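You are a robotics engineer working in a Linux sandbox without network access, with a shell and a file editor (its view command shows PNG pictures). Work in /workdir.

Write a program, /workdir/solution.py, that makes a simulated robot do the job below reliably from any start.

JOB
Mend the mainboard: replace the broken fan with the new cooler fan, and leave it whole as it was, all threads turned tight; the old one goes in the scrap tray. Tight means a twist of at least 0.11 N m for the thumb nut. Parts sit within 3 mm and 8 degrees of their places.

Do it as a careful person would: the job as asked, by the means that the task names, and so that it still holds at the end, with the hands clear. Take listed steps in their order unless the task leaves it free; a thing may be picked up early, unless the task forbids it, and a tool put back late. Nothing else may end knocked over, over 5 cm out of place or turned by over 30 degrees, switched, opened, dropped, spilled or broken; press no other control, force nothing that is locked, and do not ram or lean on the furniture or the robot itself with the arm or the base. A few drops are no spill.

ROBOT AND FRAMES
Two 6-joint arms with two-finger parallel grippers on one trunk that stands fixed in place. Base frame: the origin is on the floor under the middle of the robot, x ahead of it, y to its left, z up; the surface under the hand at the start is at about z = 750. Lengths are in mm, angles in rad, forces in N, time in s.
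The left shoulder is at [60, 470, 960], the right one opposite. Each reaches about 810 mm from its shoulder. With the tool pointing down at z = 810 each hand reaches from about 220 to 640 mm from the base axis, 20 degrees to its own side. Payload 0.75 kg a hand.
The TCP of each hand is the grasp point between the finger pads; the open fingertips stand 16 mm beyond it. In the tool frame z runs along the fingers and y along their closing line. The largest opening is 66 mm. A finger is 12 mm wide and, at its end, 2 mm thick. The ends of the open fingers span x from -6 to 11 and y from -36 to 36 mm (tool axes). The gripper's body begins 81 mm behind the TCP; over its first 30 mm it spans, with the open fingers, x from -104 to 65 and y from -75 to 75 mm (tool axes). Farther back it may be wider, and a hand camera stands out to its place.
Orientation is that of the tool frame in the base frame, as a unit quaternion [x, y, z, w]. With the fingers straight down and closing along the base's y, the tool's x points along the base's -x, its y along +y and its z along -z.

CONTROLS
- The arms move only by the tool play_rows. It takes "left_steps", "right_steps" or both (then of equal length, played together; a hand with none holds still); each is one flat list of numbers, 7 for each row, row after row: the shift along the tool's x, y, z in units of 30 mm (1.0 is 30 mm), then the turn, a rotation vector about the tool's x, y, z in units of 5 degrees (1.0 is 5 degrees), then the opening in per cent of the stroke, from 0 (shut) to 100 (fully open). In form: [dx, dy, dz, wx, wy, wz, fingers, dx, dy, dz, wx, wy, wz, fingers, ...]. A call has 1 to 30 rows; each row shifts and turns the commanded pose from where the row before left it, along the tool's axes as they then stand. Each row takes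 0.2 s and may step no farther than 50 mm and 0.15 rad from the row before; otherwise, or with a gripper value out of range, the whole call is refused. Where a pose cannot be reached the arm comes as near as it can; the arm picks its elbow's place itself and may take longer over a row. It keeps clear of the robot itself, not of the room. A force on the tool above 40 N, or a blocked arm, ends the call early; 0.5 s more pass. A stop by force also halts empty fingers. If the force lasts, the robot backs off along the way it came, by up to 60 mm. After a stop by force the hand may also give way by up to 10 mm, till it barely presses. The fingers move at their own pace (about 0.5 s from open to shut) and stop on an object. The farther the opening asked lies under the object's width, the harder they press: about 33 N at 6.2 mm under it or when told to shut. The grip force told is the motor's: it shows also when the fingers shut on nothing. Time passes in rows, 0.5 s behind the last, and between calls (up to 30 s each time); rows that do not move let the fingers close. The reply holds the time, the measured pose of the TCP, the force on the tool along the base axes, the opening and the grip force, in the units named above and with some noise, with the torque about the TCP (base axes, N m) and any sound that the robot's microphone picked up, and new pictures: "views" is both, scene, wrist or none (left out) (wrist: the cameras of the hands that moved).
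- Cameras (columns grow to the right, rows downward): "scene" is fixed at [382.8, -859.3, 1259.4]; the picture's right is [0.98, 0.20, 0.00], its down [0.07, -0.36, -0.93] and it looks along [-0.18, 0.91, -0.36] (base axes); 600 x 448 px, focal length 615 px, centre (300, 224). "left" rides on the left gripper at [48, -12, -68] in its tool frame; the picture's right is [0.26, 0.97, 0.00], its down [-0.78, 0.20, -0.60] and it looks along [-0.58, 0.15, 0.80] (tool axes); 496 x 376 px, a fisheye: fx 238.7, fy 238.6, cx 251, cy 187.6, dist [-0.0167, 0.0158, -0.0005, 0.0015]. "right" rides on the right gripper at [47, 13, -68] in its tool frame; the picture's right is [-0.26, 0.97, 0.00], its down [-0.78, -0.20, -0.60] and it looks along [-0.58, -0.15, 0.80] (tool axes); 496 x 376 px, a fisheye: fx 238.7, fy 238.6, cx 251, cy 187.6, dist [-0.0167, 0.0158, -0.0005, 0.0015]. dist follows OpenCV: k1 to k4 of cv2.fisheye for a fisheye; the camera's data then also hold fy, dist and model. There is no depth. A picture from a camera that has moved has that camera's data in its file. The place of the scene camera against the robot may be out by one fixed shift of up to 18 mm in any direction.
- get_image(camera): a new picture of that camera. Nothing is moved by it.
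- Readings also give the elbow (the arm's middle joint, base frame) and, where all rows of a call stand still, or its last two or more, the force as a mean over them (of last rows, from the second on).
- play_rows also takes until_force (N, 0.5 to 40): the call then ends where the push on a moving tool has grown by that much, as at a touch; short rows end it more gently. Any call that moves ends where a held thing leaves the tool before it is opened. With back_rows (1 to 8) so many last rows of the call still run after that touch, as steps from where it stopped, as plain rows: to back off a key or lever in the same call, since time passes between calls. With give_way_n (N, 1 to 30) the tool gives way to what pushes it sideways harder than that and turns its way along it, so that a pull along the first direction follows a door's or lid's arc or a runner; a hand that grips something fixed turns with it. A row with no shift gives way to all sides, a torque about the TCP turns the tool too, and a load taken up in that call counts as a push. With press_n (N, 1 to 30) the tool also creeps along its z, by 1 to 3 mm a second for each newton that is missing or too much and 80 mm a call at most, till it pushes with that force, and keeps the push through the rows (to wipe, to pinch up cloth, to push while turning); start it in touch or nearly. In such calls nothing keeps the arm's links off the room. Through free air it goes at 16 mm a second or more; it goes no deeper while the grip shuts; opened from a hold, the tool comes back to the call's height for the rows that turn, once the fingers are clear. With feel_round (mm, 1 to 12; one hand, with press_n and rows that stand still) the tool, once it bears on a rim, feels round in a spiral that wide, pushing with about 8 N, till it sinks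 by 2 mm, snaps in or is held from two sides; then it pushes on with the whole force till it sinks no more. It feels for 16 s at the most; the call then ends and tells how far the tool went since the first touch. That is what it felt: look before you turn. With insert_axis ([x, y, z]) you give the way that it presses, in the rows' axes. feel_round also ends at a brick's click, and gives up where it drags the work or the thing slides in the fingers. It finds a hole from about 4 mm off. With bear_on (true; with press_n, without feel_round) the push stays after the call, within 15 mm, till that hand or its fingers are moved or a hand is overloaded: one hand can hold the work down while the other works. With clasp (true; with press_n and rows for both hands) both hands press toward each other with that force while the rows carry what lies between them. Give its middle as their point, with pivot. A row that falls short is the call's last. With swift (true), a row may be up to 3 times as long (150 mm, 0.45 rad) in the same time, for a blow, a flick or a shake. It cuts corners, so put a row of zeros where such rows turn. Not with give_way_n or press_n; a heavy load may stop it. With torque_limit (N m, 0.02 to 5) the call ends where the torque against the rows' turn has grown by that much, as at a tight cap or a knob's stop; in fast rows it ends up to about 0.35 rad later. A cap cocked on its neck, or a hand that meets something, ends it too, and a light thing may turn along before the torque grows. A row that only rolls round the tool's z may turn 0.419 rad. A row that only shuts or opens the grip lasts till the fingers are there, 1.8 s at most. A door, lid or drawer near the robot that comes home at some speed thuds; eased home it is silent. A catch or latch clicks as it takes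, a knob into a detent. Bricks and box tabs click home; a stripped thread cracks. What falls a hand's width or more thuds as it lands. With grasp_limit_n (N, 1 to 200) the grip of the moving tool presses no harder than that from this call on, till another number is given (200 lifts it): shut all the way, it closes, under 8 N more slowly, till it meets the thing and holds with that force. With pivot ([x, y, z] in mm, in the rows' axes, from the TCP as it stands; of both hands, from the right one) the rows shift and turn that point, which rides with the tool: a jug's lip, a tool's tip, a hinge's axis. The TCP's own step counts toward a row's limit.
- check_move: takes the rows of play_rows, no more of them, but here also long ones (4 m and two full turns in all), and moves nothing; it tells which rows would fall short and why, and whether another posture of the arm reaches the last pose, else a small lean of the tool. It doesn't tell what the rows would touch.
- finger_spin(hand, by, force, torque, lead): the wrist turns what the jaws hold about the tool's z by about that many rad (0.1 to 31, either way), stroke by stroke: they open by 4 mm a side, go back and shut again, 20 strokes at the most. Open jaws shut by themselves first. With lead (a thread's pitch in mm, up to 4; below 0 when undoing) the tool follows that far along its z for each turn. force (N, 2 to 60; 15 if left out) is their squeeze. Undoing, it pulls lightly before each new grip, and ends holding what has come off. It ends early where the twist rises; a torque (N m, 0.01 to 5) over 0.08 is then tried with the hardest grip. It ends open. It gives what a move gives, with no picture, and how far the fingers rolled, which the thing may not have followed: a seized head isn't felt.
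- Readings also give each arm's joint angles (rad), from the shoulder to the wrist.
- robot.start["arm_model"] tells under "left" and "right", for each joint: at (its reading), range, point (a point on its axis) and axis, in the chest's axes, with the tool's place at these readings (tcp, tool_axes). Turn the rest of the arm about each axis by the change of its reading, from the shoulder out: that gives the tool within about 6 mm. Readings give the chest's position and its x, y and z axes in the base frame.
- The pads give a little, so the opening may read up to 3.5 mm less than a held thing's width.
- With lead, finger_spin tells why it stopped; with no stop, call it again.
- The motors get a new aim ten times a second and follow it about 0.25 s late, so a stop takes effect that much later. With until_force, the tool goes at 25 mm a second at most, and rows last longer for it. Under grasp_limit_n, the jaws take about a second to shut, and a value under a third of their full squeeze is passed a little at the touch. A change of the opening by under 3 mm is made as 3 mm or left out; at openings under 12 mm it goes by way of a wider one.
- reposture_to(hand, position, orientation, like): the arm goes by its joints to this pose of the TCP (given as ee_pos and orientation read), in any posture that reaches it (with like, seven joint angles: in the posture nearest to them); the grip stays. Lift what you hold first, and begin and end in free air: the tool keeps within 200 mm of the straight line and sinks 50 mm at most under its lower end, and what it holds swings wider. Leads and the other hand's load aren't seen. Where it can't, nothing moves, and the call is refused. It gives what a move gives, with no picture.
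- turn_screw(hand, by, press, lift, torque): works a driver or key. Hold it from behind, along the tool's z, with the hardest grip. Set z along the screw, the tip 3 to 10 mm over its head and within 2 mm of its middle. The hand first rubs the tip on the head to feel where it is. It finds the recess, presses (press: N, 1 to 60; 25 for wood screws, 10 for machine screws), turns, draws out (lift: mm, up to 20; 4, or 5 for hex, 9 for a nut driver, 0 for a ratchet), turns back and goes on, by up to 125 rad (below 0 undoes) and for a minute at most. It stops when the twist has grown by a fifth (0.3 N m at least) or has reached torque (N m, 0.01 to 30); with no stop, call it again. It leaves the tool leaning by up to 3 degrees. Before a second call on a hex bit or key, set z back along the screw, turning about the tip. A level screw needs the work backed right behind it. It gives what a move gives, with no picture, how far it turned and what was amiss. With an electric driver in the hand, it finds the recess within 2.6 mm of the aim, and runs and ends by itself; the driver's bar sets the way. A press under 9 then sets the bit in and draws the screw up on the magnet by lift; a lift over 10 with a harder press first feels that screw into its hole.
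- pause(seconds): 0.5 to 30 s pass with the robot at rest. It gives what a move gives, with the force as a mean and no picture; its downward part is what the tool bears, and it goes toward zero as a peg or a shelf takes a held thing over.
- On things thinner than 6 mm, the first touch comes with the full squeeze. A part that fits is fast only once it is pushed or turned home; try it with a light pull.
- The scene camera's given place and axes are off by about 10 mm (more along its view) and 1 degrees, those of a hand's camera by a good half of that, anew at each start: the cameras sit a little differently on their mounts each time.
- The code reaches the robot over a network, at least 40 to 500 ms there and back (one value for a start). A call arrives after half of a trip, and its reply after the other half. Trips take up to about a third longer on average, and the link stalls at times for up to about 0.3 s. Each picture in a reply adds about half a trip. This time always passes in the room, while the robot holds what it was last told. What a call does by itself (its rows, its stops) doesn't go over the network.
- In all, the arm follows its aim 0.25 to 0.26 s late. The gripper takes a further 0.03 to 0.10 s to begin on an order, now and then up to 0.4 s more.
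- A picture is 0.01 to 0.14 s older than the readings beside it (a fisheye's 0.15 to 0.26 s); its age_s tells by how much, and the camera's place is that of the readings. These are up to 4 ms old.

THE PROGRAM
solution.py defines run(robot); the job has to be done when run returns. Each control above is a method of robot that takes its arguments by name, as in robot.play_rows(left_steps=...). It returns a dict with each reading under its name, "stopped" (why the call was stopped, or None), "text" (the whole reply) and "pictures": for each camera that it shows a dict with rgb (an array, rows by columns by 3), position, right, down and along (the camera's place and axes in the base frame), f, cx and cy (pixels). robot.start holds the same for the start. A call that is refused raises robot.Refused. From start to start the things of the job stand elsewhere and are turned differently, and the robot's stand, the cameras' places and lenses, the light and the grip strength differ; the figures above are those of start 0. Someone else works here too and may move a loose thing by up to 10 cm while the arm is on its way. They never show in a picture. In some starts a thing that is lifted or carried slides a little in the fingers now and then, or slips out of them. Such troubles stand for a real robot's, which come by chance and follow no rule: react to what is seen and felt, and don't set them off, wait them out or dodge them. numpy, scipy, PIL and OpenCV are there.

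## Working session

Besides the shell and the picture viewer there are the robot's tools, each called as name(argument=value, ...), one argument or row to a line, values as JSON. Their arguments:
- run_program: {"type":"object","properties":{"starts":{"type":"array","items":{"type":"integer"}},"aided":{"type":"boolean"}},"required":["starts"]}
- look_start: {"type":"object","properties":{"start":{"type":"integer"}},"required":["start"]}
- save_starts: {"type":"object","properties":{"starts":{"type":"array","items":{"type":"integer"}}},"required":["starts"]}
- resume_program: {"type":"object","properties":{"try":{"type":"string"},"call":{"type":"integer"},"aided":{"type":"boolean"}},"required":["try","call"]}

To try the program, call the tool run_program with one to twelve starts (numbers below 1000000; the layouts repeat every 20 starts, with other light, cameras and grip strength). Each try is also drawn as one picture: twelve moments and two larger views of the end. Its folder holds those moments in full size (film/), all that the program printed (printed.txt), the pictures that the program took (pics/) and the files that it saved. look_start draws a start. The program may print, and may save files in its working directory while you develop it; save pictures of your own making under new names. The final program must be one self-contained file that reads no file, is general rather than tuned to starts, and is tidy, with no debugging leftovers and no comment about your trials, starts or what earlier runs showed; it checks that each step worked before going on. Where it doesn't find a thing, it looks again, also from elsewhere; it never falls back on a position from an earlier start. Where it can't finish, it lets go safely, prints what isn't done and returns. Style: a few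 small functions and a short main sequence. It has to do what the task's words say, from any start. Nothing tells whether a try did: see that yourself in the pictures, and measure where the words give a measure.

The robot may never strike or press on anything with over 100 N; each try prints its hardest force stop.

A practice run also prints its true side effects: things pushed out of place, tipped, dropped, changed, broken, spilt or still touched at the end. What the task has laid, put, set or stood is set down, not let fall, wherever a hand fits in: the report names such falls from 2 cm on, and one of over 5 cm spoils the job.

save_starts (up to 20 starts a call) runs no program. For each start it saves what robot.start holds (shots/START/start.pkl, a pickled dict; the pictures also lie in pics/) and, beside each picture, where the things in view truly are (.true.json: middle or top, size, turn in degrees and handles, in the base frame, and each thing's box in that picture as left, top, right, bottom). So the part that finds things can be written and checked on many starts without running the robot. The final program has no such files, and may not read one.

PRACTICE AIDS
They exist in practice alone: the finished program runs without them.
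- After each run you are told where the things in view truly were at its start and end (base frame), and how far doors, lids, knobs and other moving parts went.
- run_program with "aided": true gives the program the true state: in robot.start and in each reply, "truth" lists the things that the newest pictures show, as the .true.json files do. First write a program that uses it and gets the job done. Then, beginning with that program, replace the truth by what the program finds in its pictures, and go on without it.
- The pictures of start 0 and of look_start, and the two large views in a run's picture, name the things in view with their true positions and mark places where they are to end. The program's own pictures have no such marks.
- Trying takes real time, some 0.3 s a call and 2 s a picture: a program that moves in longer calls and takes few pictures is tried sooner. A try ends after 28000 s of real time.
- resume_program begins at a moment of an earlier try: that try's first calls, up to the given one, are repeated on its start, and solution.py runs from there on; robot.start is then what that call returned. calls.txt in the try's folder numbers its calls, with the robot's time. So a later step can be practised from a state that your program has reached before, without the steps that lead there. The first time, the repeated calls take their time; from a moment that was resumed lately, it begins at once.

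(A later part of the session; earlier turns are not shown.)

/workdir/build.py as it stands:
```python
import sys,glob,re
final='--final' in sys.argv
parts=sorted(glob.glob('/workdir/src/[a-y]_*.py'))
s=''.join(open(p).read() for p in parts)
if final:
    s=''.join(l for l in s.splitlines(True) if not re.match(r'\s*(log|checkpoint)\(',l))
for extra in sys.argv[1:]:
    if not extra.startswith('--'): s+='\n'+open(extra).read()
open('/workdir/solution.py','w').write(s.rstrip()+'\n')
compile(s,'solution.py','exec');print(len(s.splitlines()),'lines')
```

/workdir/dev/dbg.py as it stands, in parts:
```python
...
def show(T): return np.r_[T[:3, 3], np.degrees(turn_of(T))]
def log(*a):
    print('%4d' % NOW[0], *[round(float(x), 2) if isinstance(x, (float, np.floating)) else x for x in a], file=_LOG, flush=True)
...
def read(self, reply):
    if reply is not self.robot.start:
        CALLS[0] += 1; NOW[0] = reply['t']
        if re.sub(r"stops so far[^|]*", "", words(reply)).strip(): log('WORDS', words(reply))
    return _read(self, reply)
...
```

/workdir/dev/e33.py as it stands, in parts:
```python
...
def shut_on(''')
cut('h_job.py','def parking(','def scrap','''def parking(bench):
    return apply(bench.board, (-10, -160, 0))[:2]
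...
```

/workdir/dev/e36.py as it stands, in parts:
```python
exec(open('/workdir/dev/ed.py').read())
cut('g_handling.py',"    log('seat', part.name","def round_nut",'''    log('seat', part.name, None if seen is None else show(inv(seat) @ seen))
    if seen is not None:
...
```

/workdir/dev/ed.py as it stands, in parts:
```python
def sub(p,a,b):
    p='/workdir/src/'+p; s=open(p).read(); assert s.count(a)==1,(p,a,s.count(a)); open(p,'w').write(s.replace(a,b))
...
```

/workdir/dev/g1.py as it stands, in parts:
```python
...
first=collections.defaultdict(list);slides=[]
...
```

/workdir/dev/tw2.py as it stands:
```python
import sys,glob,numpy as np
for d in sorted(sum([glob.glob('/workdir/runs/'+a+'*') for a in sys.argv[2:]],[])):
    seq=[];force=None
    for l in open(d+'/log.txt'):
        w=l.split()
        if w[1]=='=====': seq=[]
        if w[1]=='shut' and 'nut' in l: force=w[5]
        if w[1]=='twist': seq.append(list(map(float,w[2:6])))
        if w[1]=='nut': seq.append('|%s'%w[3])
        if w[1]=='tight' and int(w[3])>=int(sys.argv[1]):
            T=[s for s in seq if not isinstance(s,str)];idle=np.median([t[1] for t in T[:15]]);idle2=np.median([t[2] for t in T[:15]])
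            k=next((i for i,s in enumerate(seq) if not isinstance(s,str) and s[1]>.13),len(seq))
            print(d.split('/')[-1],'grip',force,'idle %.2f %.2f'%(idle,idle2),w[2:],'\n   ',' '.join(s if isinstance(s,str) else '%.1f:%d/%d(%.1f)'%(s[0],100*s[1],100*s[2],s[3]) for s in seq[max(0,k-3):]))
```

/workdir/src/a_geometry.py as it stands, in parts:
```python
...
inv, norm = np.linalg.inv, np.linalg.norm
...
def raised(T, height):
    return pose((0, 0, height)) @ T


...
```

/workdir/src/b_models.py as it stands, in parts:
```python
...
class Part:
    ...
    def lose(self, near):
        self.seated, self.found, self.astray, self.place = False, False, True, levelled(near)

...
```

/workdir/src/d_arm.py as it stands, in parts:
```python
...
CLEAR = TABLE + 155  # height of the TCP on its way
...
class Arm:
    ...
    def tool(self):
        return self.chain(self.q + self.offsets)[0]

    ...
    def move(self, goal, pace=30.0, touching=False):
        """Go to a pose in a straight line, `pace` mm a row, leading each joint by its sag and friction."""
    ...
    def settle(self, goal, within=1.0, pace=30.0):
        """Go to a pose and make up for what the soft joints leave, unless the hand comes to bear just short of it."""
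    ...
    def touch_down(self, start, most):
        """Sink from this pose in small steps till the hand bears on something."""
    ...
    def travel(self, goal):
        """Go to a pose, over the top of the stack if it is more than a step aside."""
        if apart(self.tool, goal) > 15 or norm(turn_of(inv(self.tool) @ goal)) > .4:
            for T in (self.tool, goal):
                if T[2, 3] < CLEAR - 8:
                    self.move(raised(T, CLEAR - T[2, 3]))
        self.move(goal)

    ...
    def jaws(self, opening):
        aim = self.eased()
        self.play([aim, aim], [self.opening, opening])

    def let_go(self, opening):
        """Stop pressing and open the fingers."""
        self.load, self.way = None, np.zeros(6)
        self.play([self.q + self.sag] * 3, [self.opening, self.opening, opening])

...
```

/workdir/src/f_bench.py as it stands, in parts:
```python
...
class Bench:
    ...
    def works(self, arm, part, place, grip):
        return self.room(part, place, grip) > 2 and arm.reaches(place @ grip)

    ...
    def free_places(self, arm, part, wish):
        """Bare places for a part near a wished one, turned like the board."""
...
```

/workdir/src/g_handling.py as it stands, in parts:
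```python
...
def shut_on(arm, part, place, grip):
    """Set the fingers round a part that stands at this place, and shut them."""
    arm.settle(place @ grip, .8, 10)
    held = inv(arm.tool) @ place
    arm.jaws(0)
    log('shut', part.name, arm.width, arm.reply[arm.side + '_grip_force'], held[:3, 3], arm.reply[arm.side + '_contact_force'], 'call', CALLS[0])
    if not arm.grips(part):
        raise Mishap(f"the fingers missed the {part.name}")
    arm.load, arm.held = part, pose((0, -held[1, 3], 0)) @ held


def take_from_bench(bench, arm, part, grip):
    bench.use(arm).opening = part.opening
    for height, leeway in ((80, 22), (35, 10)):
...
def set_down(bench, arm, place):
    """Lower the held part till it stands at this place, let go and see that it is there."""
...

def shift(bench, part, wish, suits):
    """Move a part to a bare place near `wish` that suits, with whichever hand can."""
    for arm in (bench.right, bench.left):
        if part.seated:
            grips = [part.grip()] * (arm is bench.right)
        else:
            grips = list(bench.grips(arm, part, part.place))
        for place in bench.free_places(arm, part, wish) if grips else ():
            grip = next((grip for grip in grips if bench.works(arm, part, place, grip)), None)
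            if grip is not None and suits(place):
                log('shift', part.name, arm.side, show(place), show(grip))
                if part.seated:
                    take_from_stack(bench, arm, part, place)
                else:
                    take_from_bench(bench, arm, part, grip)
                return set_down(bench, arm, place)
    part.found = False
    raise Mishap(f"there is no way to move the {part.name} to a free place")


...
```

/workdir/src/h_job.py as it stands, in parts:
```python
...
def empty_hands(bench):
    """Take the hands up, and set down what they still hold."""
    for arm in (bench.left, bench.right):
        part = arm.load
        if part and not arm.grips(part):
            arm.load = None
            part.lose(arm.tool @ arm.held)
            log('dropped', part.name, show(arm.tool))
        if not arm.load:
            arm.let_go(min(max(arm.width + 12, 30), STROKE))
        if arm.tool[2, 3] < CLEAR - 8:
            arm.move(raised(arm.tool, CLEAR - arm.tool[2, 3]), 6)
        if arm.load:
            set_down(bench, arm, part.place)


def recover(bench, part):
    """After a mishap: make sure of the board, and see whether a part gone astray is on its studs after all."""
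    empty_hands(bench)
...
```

View /workdir/v/z.png

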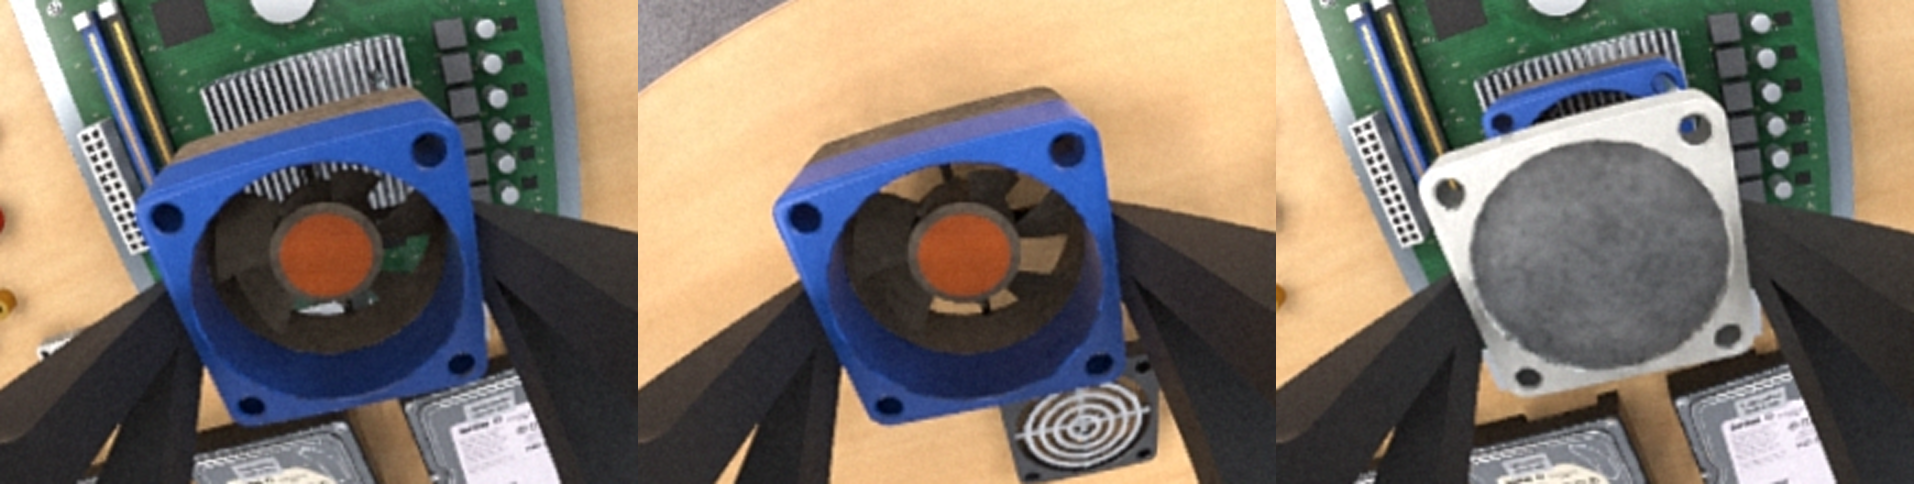

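```bash
cd /workdir && cat >> dev/g1.py <<'EOF'
print()
for name in ('grille','dust filter','air duct','broken fan'):
    v=first[name,'take_from_stack'];print(name,np.sort([x[1]-x[0] for x in v]).round(1))
R=collections.defaultdict(dict)
for name in ('grille','dust filter','air duct','broken fan'):
    for a,b,r in first[name,'take_from_stack']: R[r][name]=b-a
M=np.array([[v[k] for k in ('grille','dust filter','air duct','broken fan')] for v in R.values() if len(v)==4]);print(np.corrcoef(M.T).round(2))
print(R['041_start49'],R['038_start49'])
EOF
python3 dev/g1.py 02[5-9] 03 04 | tail -18
```

```text
  0.6  0.7  0.7  0.8  0.8  0.8  0.8  0.8  0.8  0.9  0.9  1.   1.   1.
  1.   1.1  1.2  1.6]
dust filter [-0.3 -0.2 -0.   0.   0.   0.1  0.1  0.1  0.1  0.1  0.1  0.1  0.2  0.2
  0.2  0.2  0.2  0.2  0.2  0.2  0.2  0.3  0.3  0.3  0.3  0.4  0.4  0.4
  0.4  0.4  0.4  0.5  0.5  0.5  0.5  0.5  0.6  0.6  0.6  0.6  0.6  0.7
  0.7  0.8  0.9  1.5]
air duct [-0.8 -0.1 -0.   0.1  0.1  0.1  0.2  0.2  0.2  0.2  0.2  0.3  0.3  0.3
  0.3  0.4  0.4  0.4  0.4  0.4  0.5  0.5  0.5  0.5  0.5  0.5  0.5  0.6
  0.6  0.6  0.6  0.6  0.6  0.6  0.6  0.7  0.7  0.8  0.8  0.8  0.9  1.
  1. ]
broken fan [-0.1  0.   0.1  0.1  0.1  0.1  0.1  0.1  0.1  0.1  0.2  0.2  0.2  0.2
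  0.2  0.2  0.2  0.2  0.2  0.3  0.3  0.3  0.3  0.3  0.4  0.4  0.4  0.4
  0.4  0.4  0.4  0.4  0.4  0.5  0.5  0.7  0.7  0.7  0.8  1.   1.   1.1]
[[1.   0.14 0.03 0.22]
 [0.14 1.   0.23 0.32]
 [0.03 0.23 1.   0.29]
 [0.22 0.32 0.29 1.  ]]
{'grille': 1.02, 'dust filter': 0.27, 'air duct': -0.81} {'grille': 0.5, 'dust filter': 0.4500000000000002, 'air duct': 0.8, 'broken fan': 0.72}
```

```bash
cd /workdir && sed -n '397,404p' runs/041_start49/calls.txt; cat > solution.py <<'EOF'
def run(robot):
    def p(r): print(r['t'], r['right_ee_pos'], r['right_orientation'], r['right_gripper_width'], r['right_contact_force'])
    p(robot.start)
    for _ in range(2): p(robot.pause(seconds=.5))
EOF
```

```text
397 791.2 s play_rows
398 796.4 s play_rows
399 797.5 s play_rows
400 800.4 s play_rows
401 802.4 s play_rows
402 806.6 s play_rows
403 807.7 s play_rows
404 809.3 s play_rows
```

resume_program(
  try="041_start49",
  call=400,
)

```text
start 49: the program ran to its end; ended at 803 s after 2 calls; force stops 0; side effects: none; picture: runs/042_start49/film.png
truly, at the start (base frame, mm): mainboard middle [385.0, -126.0, 805.0], turned -96.0 degrees; cooler fan middle [420.0, 58.0, 757.0], turned -85.0 degrees; air duct middle [385.0, -126.0, 820.0], turned -96.0 degrees; dust filter middle [385.0, -126.0, 831.0], turned -96.0 degrees; fan grille middle [385.0, -126.0, 840.0], turned -96.0 degrees; brass spacer middle [367.0, -104.0, 849.0], turned -96.0 degrees; brass spacer middle [403.0, -148.0, 849.0], turned -96.0 degrees; thumb nut middle [367.0, -104.0, 860.0], turned -96.0 degrees; thumb nut middle [403.0, -148.0, 860.0], turned -96.0 degrees; broken fan middle [385.0, -126.0, 805.0], turned -96.0 degrees; scrap top [390.0, 235.0, 754.0], turned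 -92.0 degrees; scrap tray middle [390.0, 235.0, 765.0], turned -92.0 degrees; patch lead middle [603.0, 109.0, 753.0]; hard drive middle [592.0, -85.0, 760.0], turned -89.0 degrees; case screw middle [572.0, 273.0, 768.0], turned 10.0 degrees; steel parts dish middle [590.0, 285.0, 771.0], turned -90.0 degrees
truly, at the end (base frame, mm): mainboard middle [385.0, -126.0, 805.0], turned -96.0 degrees; cooler fan middle [420.0, 58.0, 757.0], turned -85.0 degrees; air duct middle [385.0, -125.0, 820.0], turned -96.0 degrees; dust filter middle [456.0, -282.0, 754.0], turned -96.0 degrees; fan grille middle [394.0, -360.0, 754.0], turned -96.0 degrees; brass spacer middle [400.0, -307.0, 755.0], turned -96.0 degrees; brass spacer middle [344.0, -321.0, 755.0], turned -96.0 degrees; thumb nut middle [320.0, -268.0, 756.0], turned -158.0 degrees; thumb nut middle [359.0, -284.0, 756.0], turned 165.0 degrees; broken fan middle [385.0, -125.0, 805.0], turned -96.0 degrees; scrap top [390.0, 235.0, 754.0], turned -92.0 degrees; hard drive middle [592.0, -85.0, 760.0], turned -89.0 degrees; hard drive middle [593.0, -216.0, 760.0], turned -91.0 degrees; scrap tray middle [390.0, 235.0, 765.0], turned -92.0 degrees; hard drive middle [592.0, -345.0, 760.0], turned -89.0 degrees; right patch plug middle [668.0, 10.0, 757.0], turned -90.0 degrees
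truly, parts that move: dock clone button slides from 0 (shut) to 2 (open) mm: -0 at the start, -0 to -0 on the way, -0 at the end
800.4 [388.6, -127.6, 830.2] [0.059, 0.998, 0.0, -0.009] 62.8 [-0.3, 0.2, 3.0]
801.8 [387.9, -127.5, 828.6] [0.06, 0.998, 0.002, -0.008] 62.8 [2.6, 2.4, 1.6]
803.2 [387.8, -127.7, 828.3] [0.06, 0.998, 0.001, -0.01] 62.8 [1.7, 2.5, 1.3]
```

resume_program(
  try="041_start49",
  call=401,
)

```text
start 49: the program ran to its end; ended at 805 s after 2 calls; force stops 0; side effects: mb duct is still touched; mb fan worn is still touched; picture: runs/043_start49/film.png
truly, at the start (base frame, mm): mainboard middle [385.0, -126.0, 805.0], turned -96.0 degrees; cooler fan middle [420.0, 58.0, 757.0], turned -85.0 degrees; air duct middle [385.0, -126.0, 820.0], turned -96.0 degrees; dust filter middle [385.0, -126.0, 831.0], turned -96.0 degrees; fan grille middle [385.0, -126.0, 840.0], turned -96.0 degrees; brass spacer middle [367.0, -104.0, 849.0], turned -96.0 degrees; brass spacer middle [403.0, -148.0, 849.0], turned -96.0 degrees; thumb nut middle [367.0, -104.0, 860.0], turned -96.0 degrees; thumb nut middle [403.0, -148.0, 860.0], turned -96.0 degrees; broken fan middle [385.0, -126.0, 805.0], turned -96.0 degrees; scrap top [390.0, 235.0, 754.0], turned -92.0 degrees; scrap tray middle [390.0, 235.0, 765.0], turned -92.0 degrees; patch lead middle [603.0, 109.0, 753.0]; hard drive middle [592.0, -85.0, 760.0], turned -89.0 degrees; case screw middle [572.0, 273.0, 768.0], turned 10.0 degrees; steel parts dish middle [590.0, 285.0, 771.0], turned -90.0 degrees
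truly, at the end (base frame, mm): mainboard middle [385.0, -126.0, 805.0], turned -96.0 degrees; cooler fan middle [420.0, 58.0, 757.0], turned -85.0 degrees; air duct middle [385.0, -126.0, 821.0], turned -96.0 degrees; dust filter middle [456.0, -282.0, 754.0], turned -96.0 degrees; fan grille middle [394.0, -360.0, 754.0], turned -96.0 degrees; brass spacer middle [400.0, -307.0, 755.0], turned -96.0 degrees; brass spacer middle [344.0, -321.0, 755.0], turned -96.0 degrees; thumb nut middle [320.0, -268.0, 756.0], turned -158.0 degrees; thumb nut middle [359.0, -284.0, 756.0], turned 165.0 degrees; broken fan middle [385.0, -126.0, 806.0], turned -96.0 degrees; scrap top [390.0, 235.0, 754.0], turned -92.0 degrees; hard drive middle [592.0, -85.0, 760.0], turned -89.0 degrees; hard drive middle [593.0, -216.0, 760.0], turned -91.0 degrees; scrap tray middle [390.0, 235.0, 765.0], turned -92.0 degrees; hard drive middle [592.0, -345.0, 760.0], turned -89.0 degrees; right patch plug middle [668.0, 10.0, 757.0], turned -90.0 degrees
802.4 [387.9, -127.2, 828.8] [0.059, 0.998, 0.002, -0.009] 49.1 [0.5, 1.2, -0.1]
803.9 [387.9, -127.2, 828.9] [0.059, 0.998, 0.002, -0.009] 49.1 [0.7, 0.9, 0.0]
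805.2 [387.9, -127.2, 829.0] [0.059, 0.998, 0.002, -0.009] 49.1 [0.3, 1.2, -0.6]
```

```bash
cd /workdir && cat > /tmp/e2.py <<'EOF'
exec(open('/workdir/dev/ed.py').read())
sub('g_handling.py','''    """Set the fingers round a part that stands at this place, and shut them."""
    arm.settle(place @ grip, .8, 10)
    held = inv(arm.tool) @ place
''','''    """Set the fingers round a part that stands at this place, and shut them.

    The arm may sink on after a move, so it first has to rest with the fingertips clear of what lies under the part."""
    goal = place @ grip
    for _ in range(4):
        arm.settle(goal, .8, 10)
        arm.jaws(part.opening)
        log('  rest', (arm.tool - goal)[:3, 3])
        if arm.tool[2, 3] > goal[2, 3] - .6:
            break
    held = inv(arm.tool) @ place
''')
sub('g_handling.py','''def shift(bench, part, wish, suits):
''','''def put_away(bench, arm):
    """Set the held part down on a bare place by touch alone. It has to be looked for anew."""
    part = arm.load
    arm.move(raised(arm.tool, CLEAR - arm.tool[2, 3]), 10)
    places = bench.free_places(arm, part, part.place[:2, 3])
    place = next((place for place in places if bench.works(arm, part, place, inv(arm.held))), part.place)
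    arm.travel(raised(place @ inv(arm.held), 30))
    arm.touch_down(arm.tool, 45)
    part.lose(arm.tool @ arm.held)
    log('put away', part.name, show(part.place))
    arm.let_go(part.opening)
    arm.move(raised(arm.tool, CLEAR - arm.tool[2, 3]), 10)


def shift(bench, part, wish, suits):
''')
sub('h_job.py','''        if arm.load:
            set_down(bench, arm, part.place)
''','''        if arm.load:
            with suppress(Mishap):
                set_down(bench, arm, part.place)
        if arm.load:
            put_away(bench, arm)
''')
EOF
python3 /tmp/e2.py && cat > dev/deep.py <<'EOF'
_shut_on=shut_on
def shut_on(arm, part, place, grip, done=[]):
    if 'duct' in part.name and not done:
        done.append(1); grip = raised(grip, -2.2)
    _shut_on(arm, part, place, grip)
EOF
ls shots/49/start.pkl; cat dev/resume.txt dev/nsteps.txt; echo /workdir/runs/041_start49/cp0394.pkl > dev/resume.txt; echo 1 > dev/nsteps.txt; python3 build.py dev/dbg.py dev/deep.py
```

```text
/workdir/runs/028_start37/cp0420.pkl /workdir/runs/028_start36/cp0500.pkl /workdir/runs/028_start39/cp0439.pkl /workdir/runs/028_start41/cp0456.pkl /workdir/runs/028_start45/cp0413.pkl
6
1254 linesls: cannot access 'shots/49/start.pkl': No such file or directory
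```

save_starts(
  starts=[49],
)

```text
shots/49: start.pkl, pics/000_scene.true.json, pics/000_right.true.json, pics/000_left.true.json
```

resume_program(
  try="041_start49",
  call=394,
  aided=true,
)

```text
start 49: the program ran to its end; ended at 851 s after 37 calls; force stops 0; side effects: none; picture: runs/045_start49/film.png
truly, at the start (base frame, mm): mainboard middle [385.0, -126.0, 805.0], turned -96.0 degrees; cooler fan middle [420.0, 58.0, 757.0], turned -85.0 degrees; air duct middle [385.0, -126.0, 820.0], turned -96.0 degrees; dust filter middle [385.0, -126.0, 831.0], turned -96.0 degrees; fan grille middle [385.0, -126.0, 840.0], turned -96.0 degrees; brass spacer middle [367.0, -104.0, 849.0], turned -96.0 degrees; brass spacer middle [403.0, -148.0, 849.0], turned -96.0 degrees; thumb nut middle [367.0, -104.0, 860.0], turned -96.0 degrees; thumb nut middle [403.0, -148.0, 860.0], turned -96.0 degrees; broken fan middle [385.0, -126.0, 805.0], turned -96.0 degrees; scrap top [390.0, 235.0, 754.0], turned -92.0 degrees; scrap tray middle [390.0, 235.0, 765.0], turned -92.0 degrees; patch lead middle [603.0, 109.0, 753.0]; hard drive middle [592.0, -85.0, 760.0], turned -89.0 degrees; case screw middle [572.0, 273.0, 768.0], turned 10.0 degrees; steel parts dish middle [590.0, 285.0, 771.0], turned -90.0 degrees
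truly, at the end (base frame, mm): mainboard middle [385.0, -126.0, 805.0], turned -96.0 degrees; cooler fan middle [420.0, 58.0, 757.0], turned -85.0 degrees; air duct middle [319.0, -370.0, 757.0], turned -96.0 degrees; dust filter middle [456.0, -282.0, 754.0], turned -96.0 degrees; fan grille middle [394.0, -360.0, 754.0], turned -96.0 degrees; brass spacer middle [400.0, -307.0, 755.0], turned -96.0 degrees; brass spacer middle [344.0, -321.0, 755.0], turned -96.0 degrees; thumb nut middle [320.0, -268.0, 756.0], turned -158.0 degrees; thumb nut middle [359.0, -284.0, 756.0], turned 165.0 degrees; broken fan middle [385.0, -126.0, 805.0], turned -96.0 degrees; scrap top [390.0, 235.0, 754.0], turned -92.0 degrees; cross screwdriver middle [535.0, -505.0, 765.0], turned -86.0 degrees; hard drive middle [592.0, -345.0, 760.0], turned -89.0 degrees; scrap tray middle [390.0, 235.0, 765.0], turned -92.0 degrees; hard drive middle [593.0, -216.0, 760.0], turned -91.0 degrees; usb stick middle [600.0, -520.0, 754.0], turned -80.0 degrees
truly, parts that move: dock clone button slides from 0 (shut) to 2 (open) mm: -0 at the start, -0 to -0 on the way, -0 at the end
```

```bash
cd /workdir && grep -v sink runs/045_start49/log.txt | cut -c1-200; sed -i 's/-2.2/-3.5/' dev/deep.py; python3 build.py dev/dbg.py dev/deep.py
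```

```text
   0 ===== lay_aside air duct call 394
 791 look look_at<free_places 397
 791 shift air duct right [ 319.33 -370.45  749.68    0.      0.     -5.14] [  3.5   0.   17.2   0.  180.    0. ]
 797 look take_from_stack<shift 399
 797   board 0.95 0 [ 0.01 -0.12  0.27  0.03  0.12 -0.01]
 811   settled 8 [-0.01 -0.46 -0.29] [-1.7 -1.  -1.9]
 812   rest [ 0.12 -0.31 -0.81]
 814   settled 0 [-0.05 -0.58  0.42] [-1.1 -1.8 -3.7]
 815   rest [ 0.07 -0.3   0.98]
 817 shut air duct 48.8 32.8 [ 3.59  0.33 15.98] [-1.7, -2.0, 0.4] call 412
 822 look see_load_and_board<take_from_stack 414
 822   fit air duct 0.86 0 [ 0.06 -0.14 -1.02 -0.3  -0.36 -0.24]
 822   board 0.94 0 [-0.26  0.63 -0.49  0.06 -0.06  0.03]
 832 look set_down<shift 418
 832   fit air duct 0.87 0 [ 0.04 -0.03 -0.05  0.11  0.2   0.05]
 834   settled 0 [ 0.37  0.56 -0.12] [1.7 0.8 3.4]
 846 down air duct [ 1.27  1.51 -1.42  0.    0.    0.03] [0.1, -1.8, 21.5]
 851 look set_down<shift 431
 851   peaks [0.95]
 851   fit air duct 0.98 0 [ 0.1   0.44 -0.05 -0.06 -0.16 -0.07]
 851 seen air duct [ 319.86 -368.63  748.21    0.      0.     -5.17] False
1254 lines
```

resume_program(
  try="041_start49",
  call=394,
  aided=true,
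)

```text
start 49: the program ran to its end; ended at 960 s after 82 calls; force stops 0; side effects: none; picture: runs/046_start49/film.png
truly, at the start (base frame, mm): mainboard middle [385.0, -126.0, 805.0], turned -96.0 degrees; cooler fan middle [420.0, 58.0, 757.0], turned -85.0 degrees; air duct middle [385.0, -126.0, 820.0], turned -96.0 degrees; dust filter middle [385.0, -126.0, 831.0], turned -96.0 degrees; fan grille middle [385.0, -126.0, 840.0], turned -96.0 degrees; brass spacer middle [367.0, -104.0, 849.0], turned -96.0 degrees; brass spacer middle [403.0, -148.0, 849.0], turned -96.0 degrees; thumb nut middle [367.0, -104.0, 860.0], turned -96.0 degrees; thumb nut middle [403.0, -148.0, 860.0], turned -96.0 degrees; broken fan middle [385.0, -126.0, 805.0], turned -96.0 degrees; scrap top [390.0, 235.0, 754.0], turned -92.0 degrees; scrap tray middle [390.0, 235.0, 765.0], turned -92.0 degrees; patch lead middle [603.0, 109.0, 753.0]; hard drive middle [592.0, -85.0, 760.0], turned -89.0 degrees; case screw middle [572.0, 273.0, 768.0], turned 10.0 degrees; steel parts dish middle [590.0, 285.0, 771.0], turned -90.0 degrees
truly, at the end (base frame, mm): mainboard middle [385.0, -126.0, 805.0], turned -96.0 degrees; cooler fan middle [420.0, 58.0, 757.0], turned -85.0 degrees; air duct middle [318.0, -373.0, 757.0], turned -95.0 degrees; dust filter middle [456.0, -282.0, 754.0], turned -96.0 degrees; fan grille middle [394.0, -360.0, 754.0], turned -96.0 degrees; brass spacer middle [400.0, -307.0, 755.0], turned -96.0 degrees; brass spacer middle [344.0, -321.0, 755.0], turned -96.0 degrees; thumb nut middle [320.0, -268.0, 756.0], turned -158.0 degrees; thumb nut middle [359.0, -284.0, 756.0], turned 165.0 degrees; broken fan middle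 [302.0, -503.0, 757.0], turned -96.0 degrees; scrap top [390.0, 235.0, 754.0], turned -92.0 degrees; cross screwdriver middle [535.0, -505.0, 765.0], turned -86.0 degrees; hard drive middle [592.0, -345.0, 760.0], turned -89.0 degrees; scrap tray middle [390.0, 235.0, 765.0], turned -92.0 degrees; usb stick middle [600.0, -520.0, 754.0], turned -80.0 degrees; hard drive middle [593.0, -216.0, 760.0], turned -91.0 degrees
truly, parts that move: dock clone button slides from 0 (shut) to 2 (open) mm: -0 at the start, -0 to -0 on the way, -0 at the end; dock test button slides from 0 (shut) to 2 (open) mm: -0 at the start, -0 to -0 on the way, -0 at the end; dock erase button slides from 0 (shut) to 2 (open) mm: -0 at the start, -0 to -0 on the way, -0 at the end
Mishap: something is in the right hand's way.
```

```bash
cd /workdir && grep -v -E 'sink|peaks|None' runs/046_start49/log.txt | cut -c1-200; python3 dev/tw2.py 0 041 | cut -c1-400
```

```text
   0 ===== lay_aside air duct call 394
 791 look look_at<free_places 397
 791 shift air duct right [ 319.33 -370.45  749.68    0.      0.     -5.14] [  3.5   0.   17.2   0.  180.    0. ]
 797 look take_from_stack<shift 399
 797   board 0.95 0 [-0.02  0.26 -0.21  0.07  0.1  -0.1 ]
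 808   settled 6 [ 0.49  0.22 -0.25] [ 5.7  5.5 -2.2]
 809   rest [-0.14 -0.56 -0.33]
 811 shut air duct 49.1 33.3 [ 3.37  0.63 13.38] [1.4, 1.6, -0.2] call 408
 816 look see_load_and_board<take_from_stack 410
 816   fit air duct 0.82 0 [ 0.24 -0.2  -0.41 -0.42 -0.43 -0.22]
 816   board 0.94 0 [ 0.28  0.29  0.07  0.08 -0.01  0.03]
 826 look set_down<shift 414
 826   fit air duct 0.88 0 [-0.13  0.05  0.1   0.35  0.27  0.07]
 829 MISHAP something is in the right hand's way call 416
 840 look set_down<empty_hands 420
 840   fit air duct 0.88 0 [-0.06 -0.01  0.2  -0.26  0.96 -0.06]
 850 look look_at<free_places 424
 872 put away air duct [ 304.13 -503.63  762.92    0.      0.     -4.93]
 885 look find_board<recover 443
 885   board 0.93 0 [-0.09 -0.29 -0.32  0.05  0.02 -0.51]
 885 ===== lay_aside air duct call 443
 893 look look_at<views_round 445
 893   fit air duct 0.86 0 [-0.35  1.37  0.09  0.31  0.78  0.  ]
 893 seen air duct [ 303.9  -502.24  763.02    0.35    0.77   -4.93] True
 905 look look_at<free_places 447
 905 shift air duct right [ 318.82 -370.85  749.54    0.      0.     -5.2 ] [  3.5   0.   17.2   0.  180.    0. ]
 911 look take_from_bench<shift 450
 911   fit air duct 0.93 0 [ 0.6  -0.14 -0.05 -0.42 -0.9  -0.11]
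 911 seen air duct [ 304.49 -502.43  762.96   -0.11   -0.11   -5.05] True
 917 look take_from_bench<shift 452
 917   fit air duct 0.96 0 [-0.05 -0.08  0.24  0.02  0.21  0.19]
 917 seen air duct [ 304.44 -502.51  763.2    -0.08    0.09   -4.86] True
 927   settled 3 [ 0.16  0.28 -0.2 ] [-1.6 -0.2 -4.9]
 928   rest [ 0.31  0.24 -0.41]
 930 shut air duct 48.8 32.9 [ 3.8  -0.29 16.79] [1.3, -0.2, 0.0] call 458
 933 look take_from_bench<shift 460
 933   fit air duct 0.91 0 [ 0.3  -0.18 -0.18 -0.08 -0.16  0.03]
 942 look set_down<shift 464
 942   fit air duct 0.89 0 [ 0.08  0.   -0.02  0.01 -0.    0.03]
 944   settled 0 [-0.2  -0.25  0.12] [1.3 0.6 3.3]
 954 down air duct [ 0.21 -0.5  -1.21  0.    0.    0.73] [-3.3, -1.3, 17.8]
 959 look set_down<shift 476
 959   fit air duct 0.98 0 [ 0.3  -0.08 -0.03  0.01 -0.13  0.38]
 959 seen air duct [ 319.28 -371.46  748.3     0.      0.     -4.09] False
041_start1002 grip 33.0 idle 0.02 -0.06 ['0.19', '1'] 
    0.9:8/-6(16.6) 1.3:4/-10(16.6) 1.7:11/-3(16.6) 2.1:15/-1(16.6) 2.2:12/0(16.4) 2.3:10/-2(16.4) 2.4:15/1(16.4) 2.5:17/5(16.4) 2.6:20/8(16.4) 2.7:17/9(16.4) |0.2 -2.6:16/4(16.6) -2.5:17/5(16.4) -2.4:25/14(16.4) -2.3:23/12(16.4) -2.2:20/15(16.4)
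041_start1002 grip 33.3 idle 0.02 -0.07 ['0.19', '1'] 
    1.1:6/-6(16.9) 1.5:2/-7(16.9) 1.9:10/-8(16.9) 2.3:15/2(16.9) 2.4:19/7(16.9) 2.5:10/-3(16.4) 2.7:22/4(16.4) 2.7:22/7(16.4) |0.85 -2.6:14/0(16.6) -2.5:15/-1(16.4) -2.4:18/7(16.4) -2.3:23/14(16.4) -2.2:22/16(16.4) -2.0:26/11(16.4)
041_start1042 grip 32.8 idle 0.04 -0.08 ['0.19', '1'] 
    1.6:1/-6(16.8) 2.0:10/-1(16.8) 2.5:9/-3(16.4) 2.6:15/4(16.4) 2.7:11/3(16.4) 2.8:20/4(16.4) |0.26 -2.6:13/5(16.8) -2.5:14/8(16.4) -2.4:18/14(16.4) -2.3:20/13(16.4) -2.2:20/18(16.4) -2.1:28/22(16.4)
041_start1042 grip 33.1 idle 0.04 -0.05 ['0.19', '0'] 
    -2.6:5/1(16.4) -2.2:8/2(16.4) -1.8:9/4(16.4) -1.7:20/14(16.4) -1.6:22/16(16.4) -1.5:27/15(16.4)
041_start1075 grip 33.1 idle 0.02 -0.03 ['0.2', '0'] 
    1.6:8/5(16.8) 2.0:7/6(16.8) 2.5:6/8(16.4) 2.7:18/12(16.4) |0.92 -2.6:6/-3(16.8) -2.5:11/5(16.4) -2.4:18/11(16.4) -2.3:21/13(16.4) -2.2:21/16(16.4) -2.0:33/17(16.4)
041_start1075 grip 33.3 idle 0.00 0.01 ['0.2', '1'] 
    1.4:2/3(16.8) 1.8:3/-2(16.8) 2.2:11/8(16.8) 2.6:20/12(16.4) 2.7:21/14(16.4) 2.7:19/18(16.4) |0.95 -2.6:14/10(16.8) -2.5:15/3(16.4) -2.4:21/16(16.4) -2.3:27/19(16.4) -2.2:24/17(16.4)
```

```bash
cd /workdir && python3 build.py --final && awk 'length>120{print FNR": "length}' solution.py; grep -n -E 'log\(|CALLS|checkpoint|open\(' solution.py; cp solution.py dev/final_b.py
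```

```text
1163 lines
```

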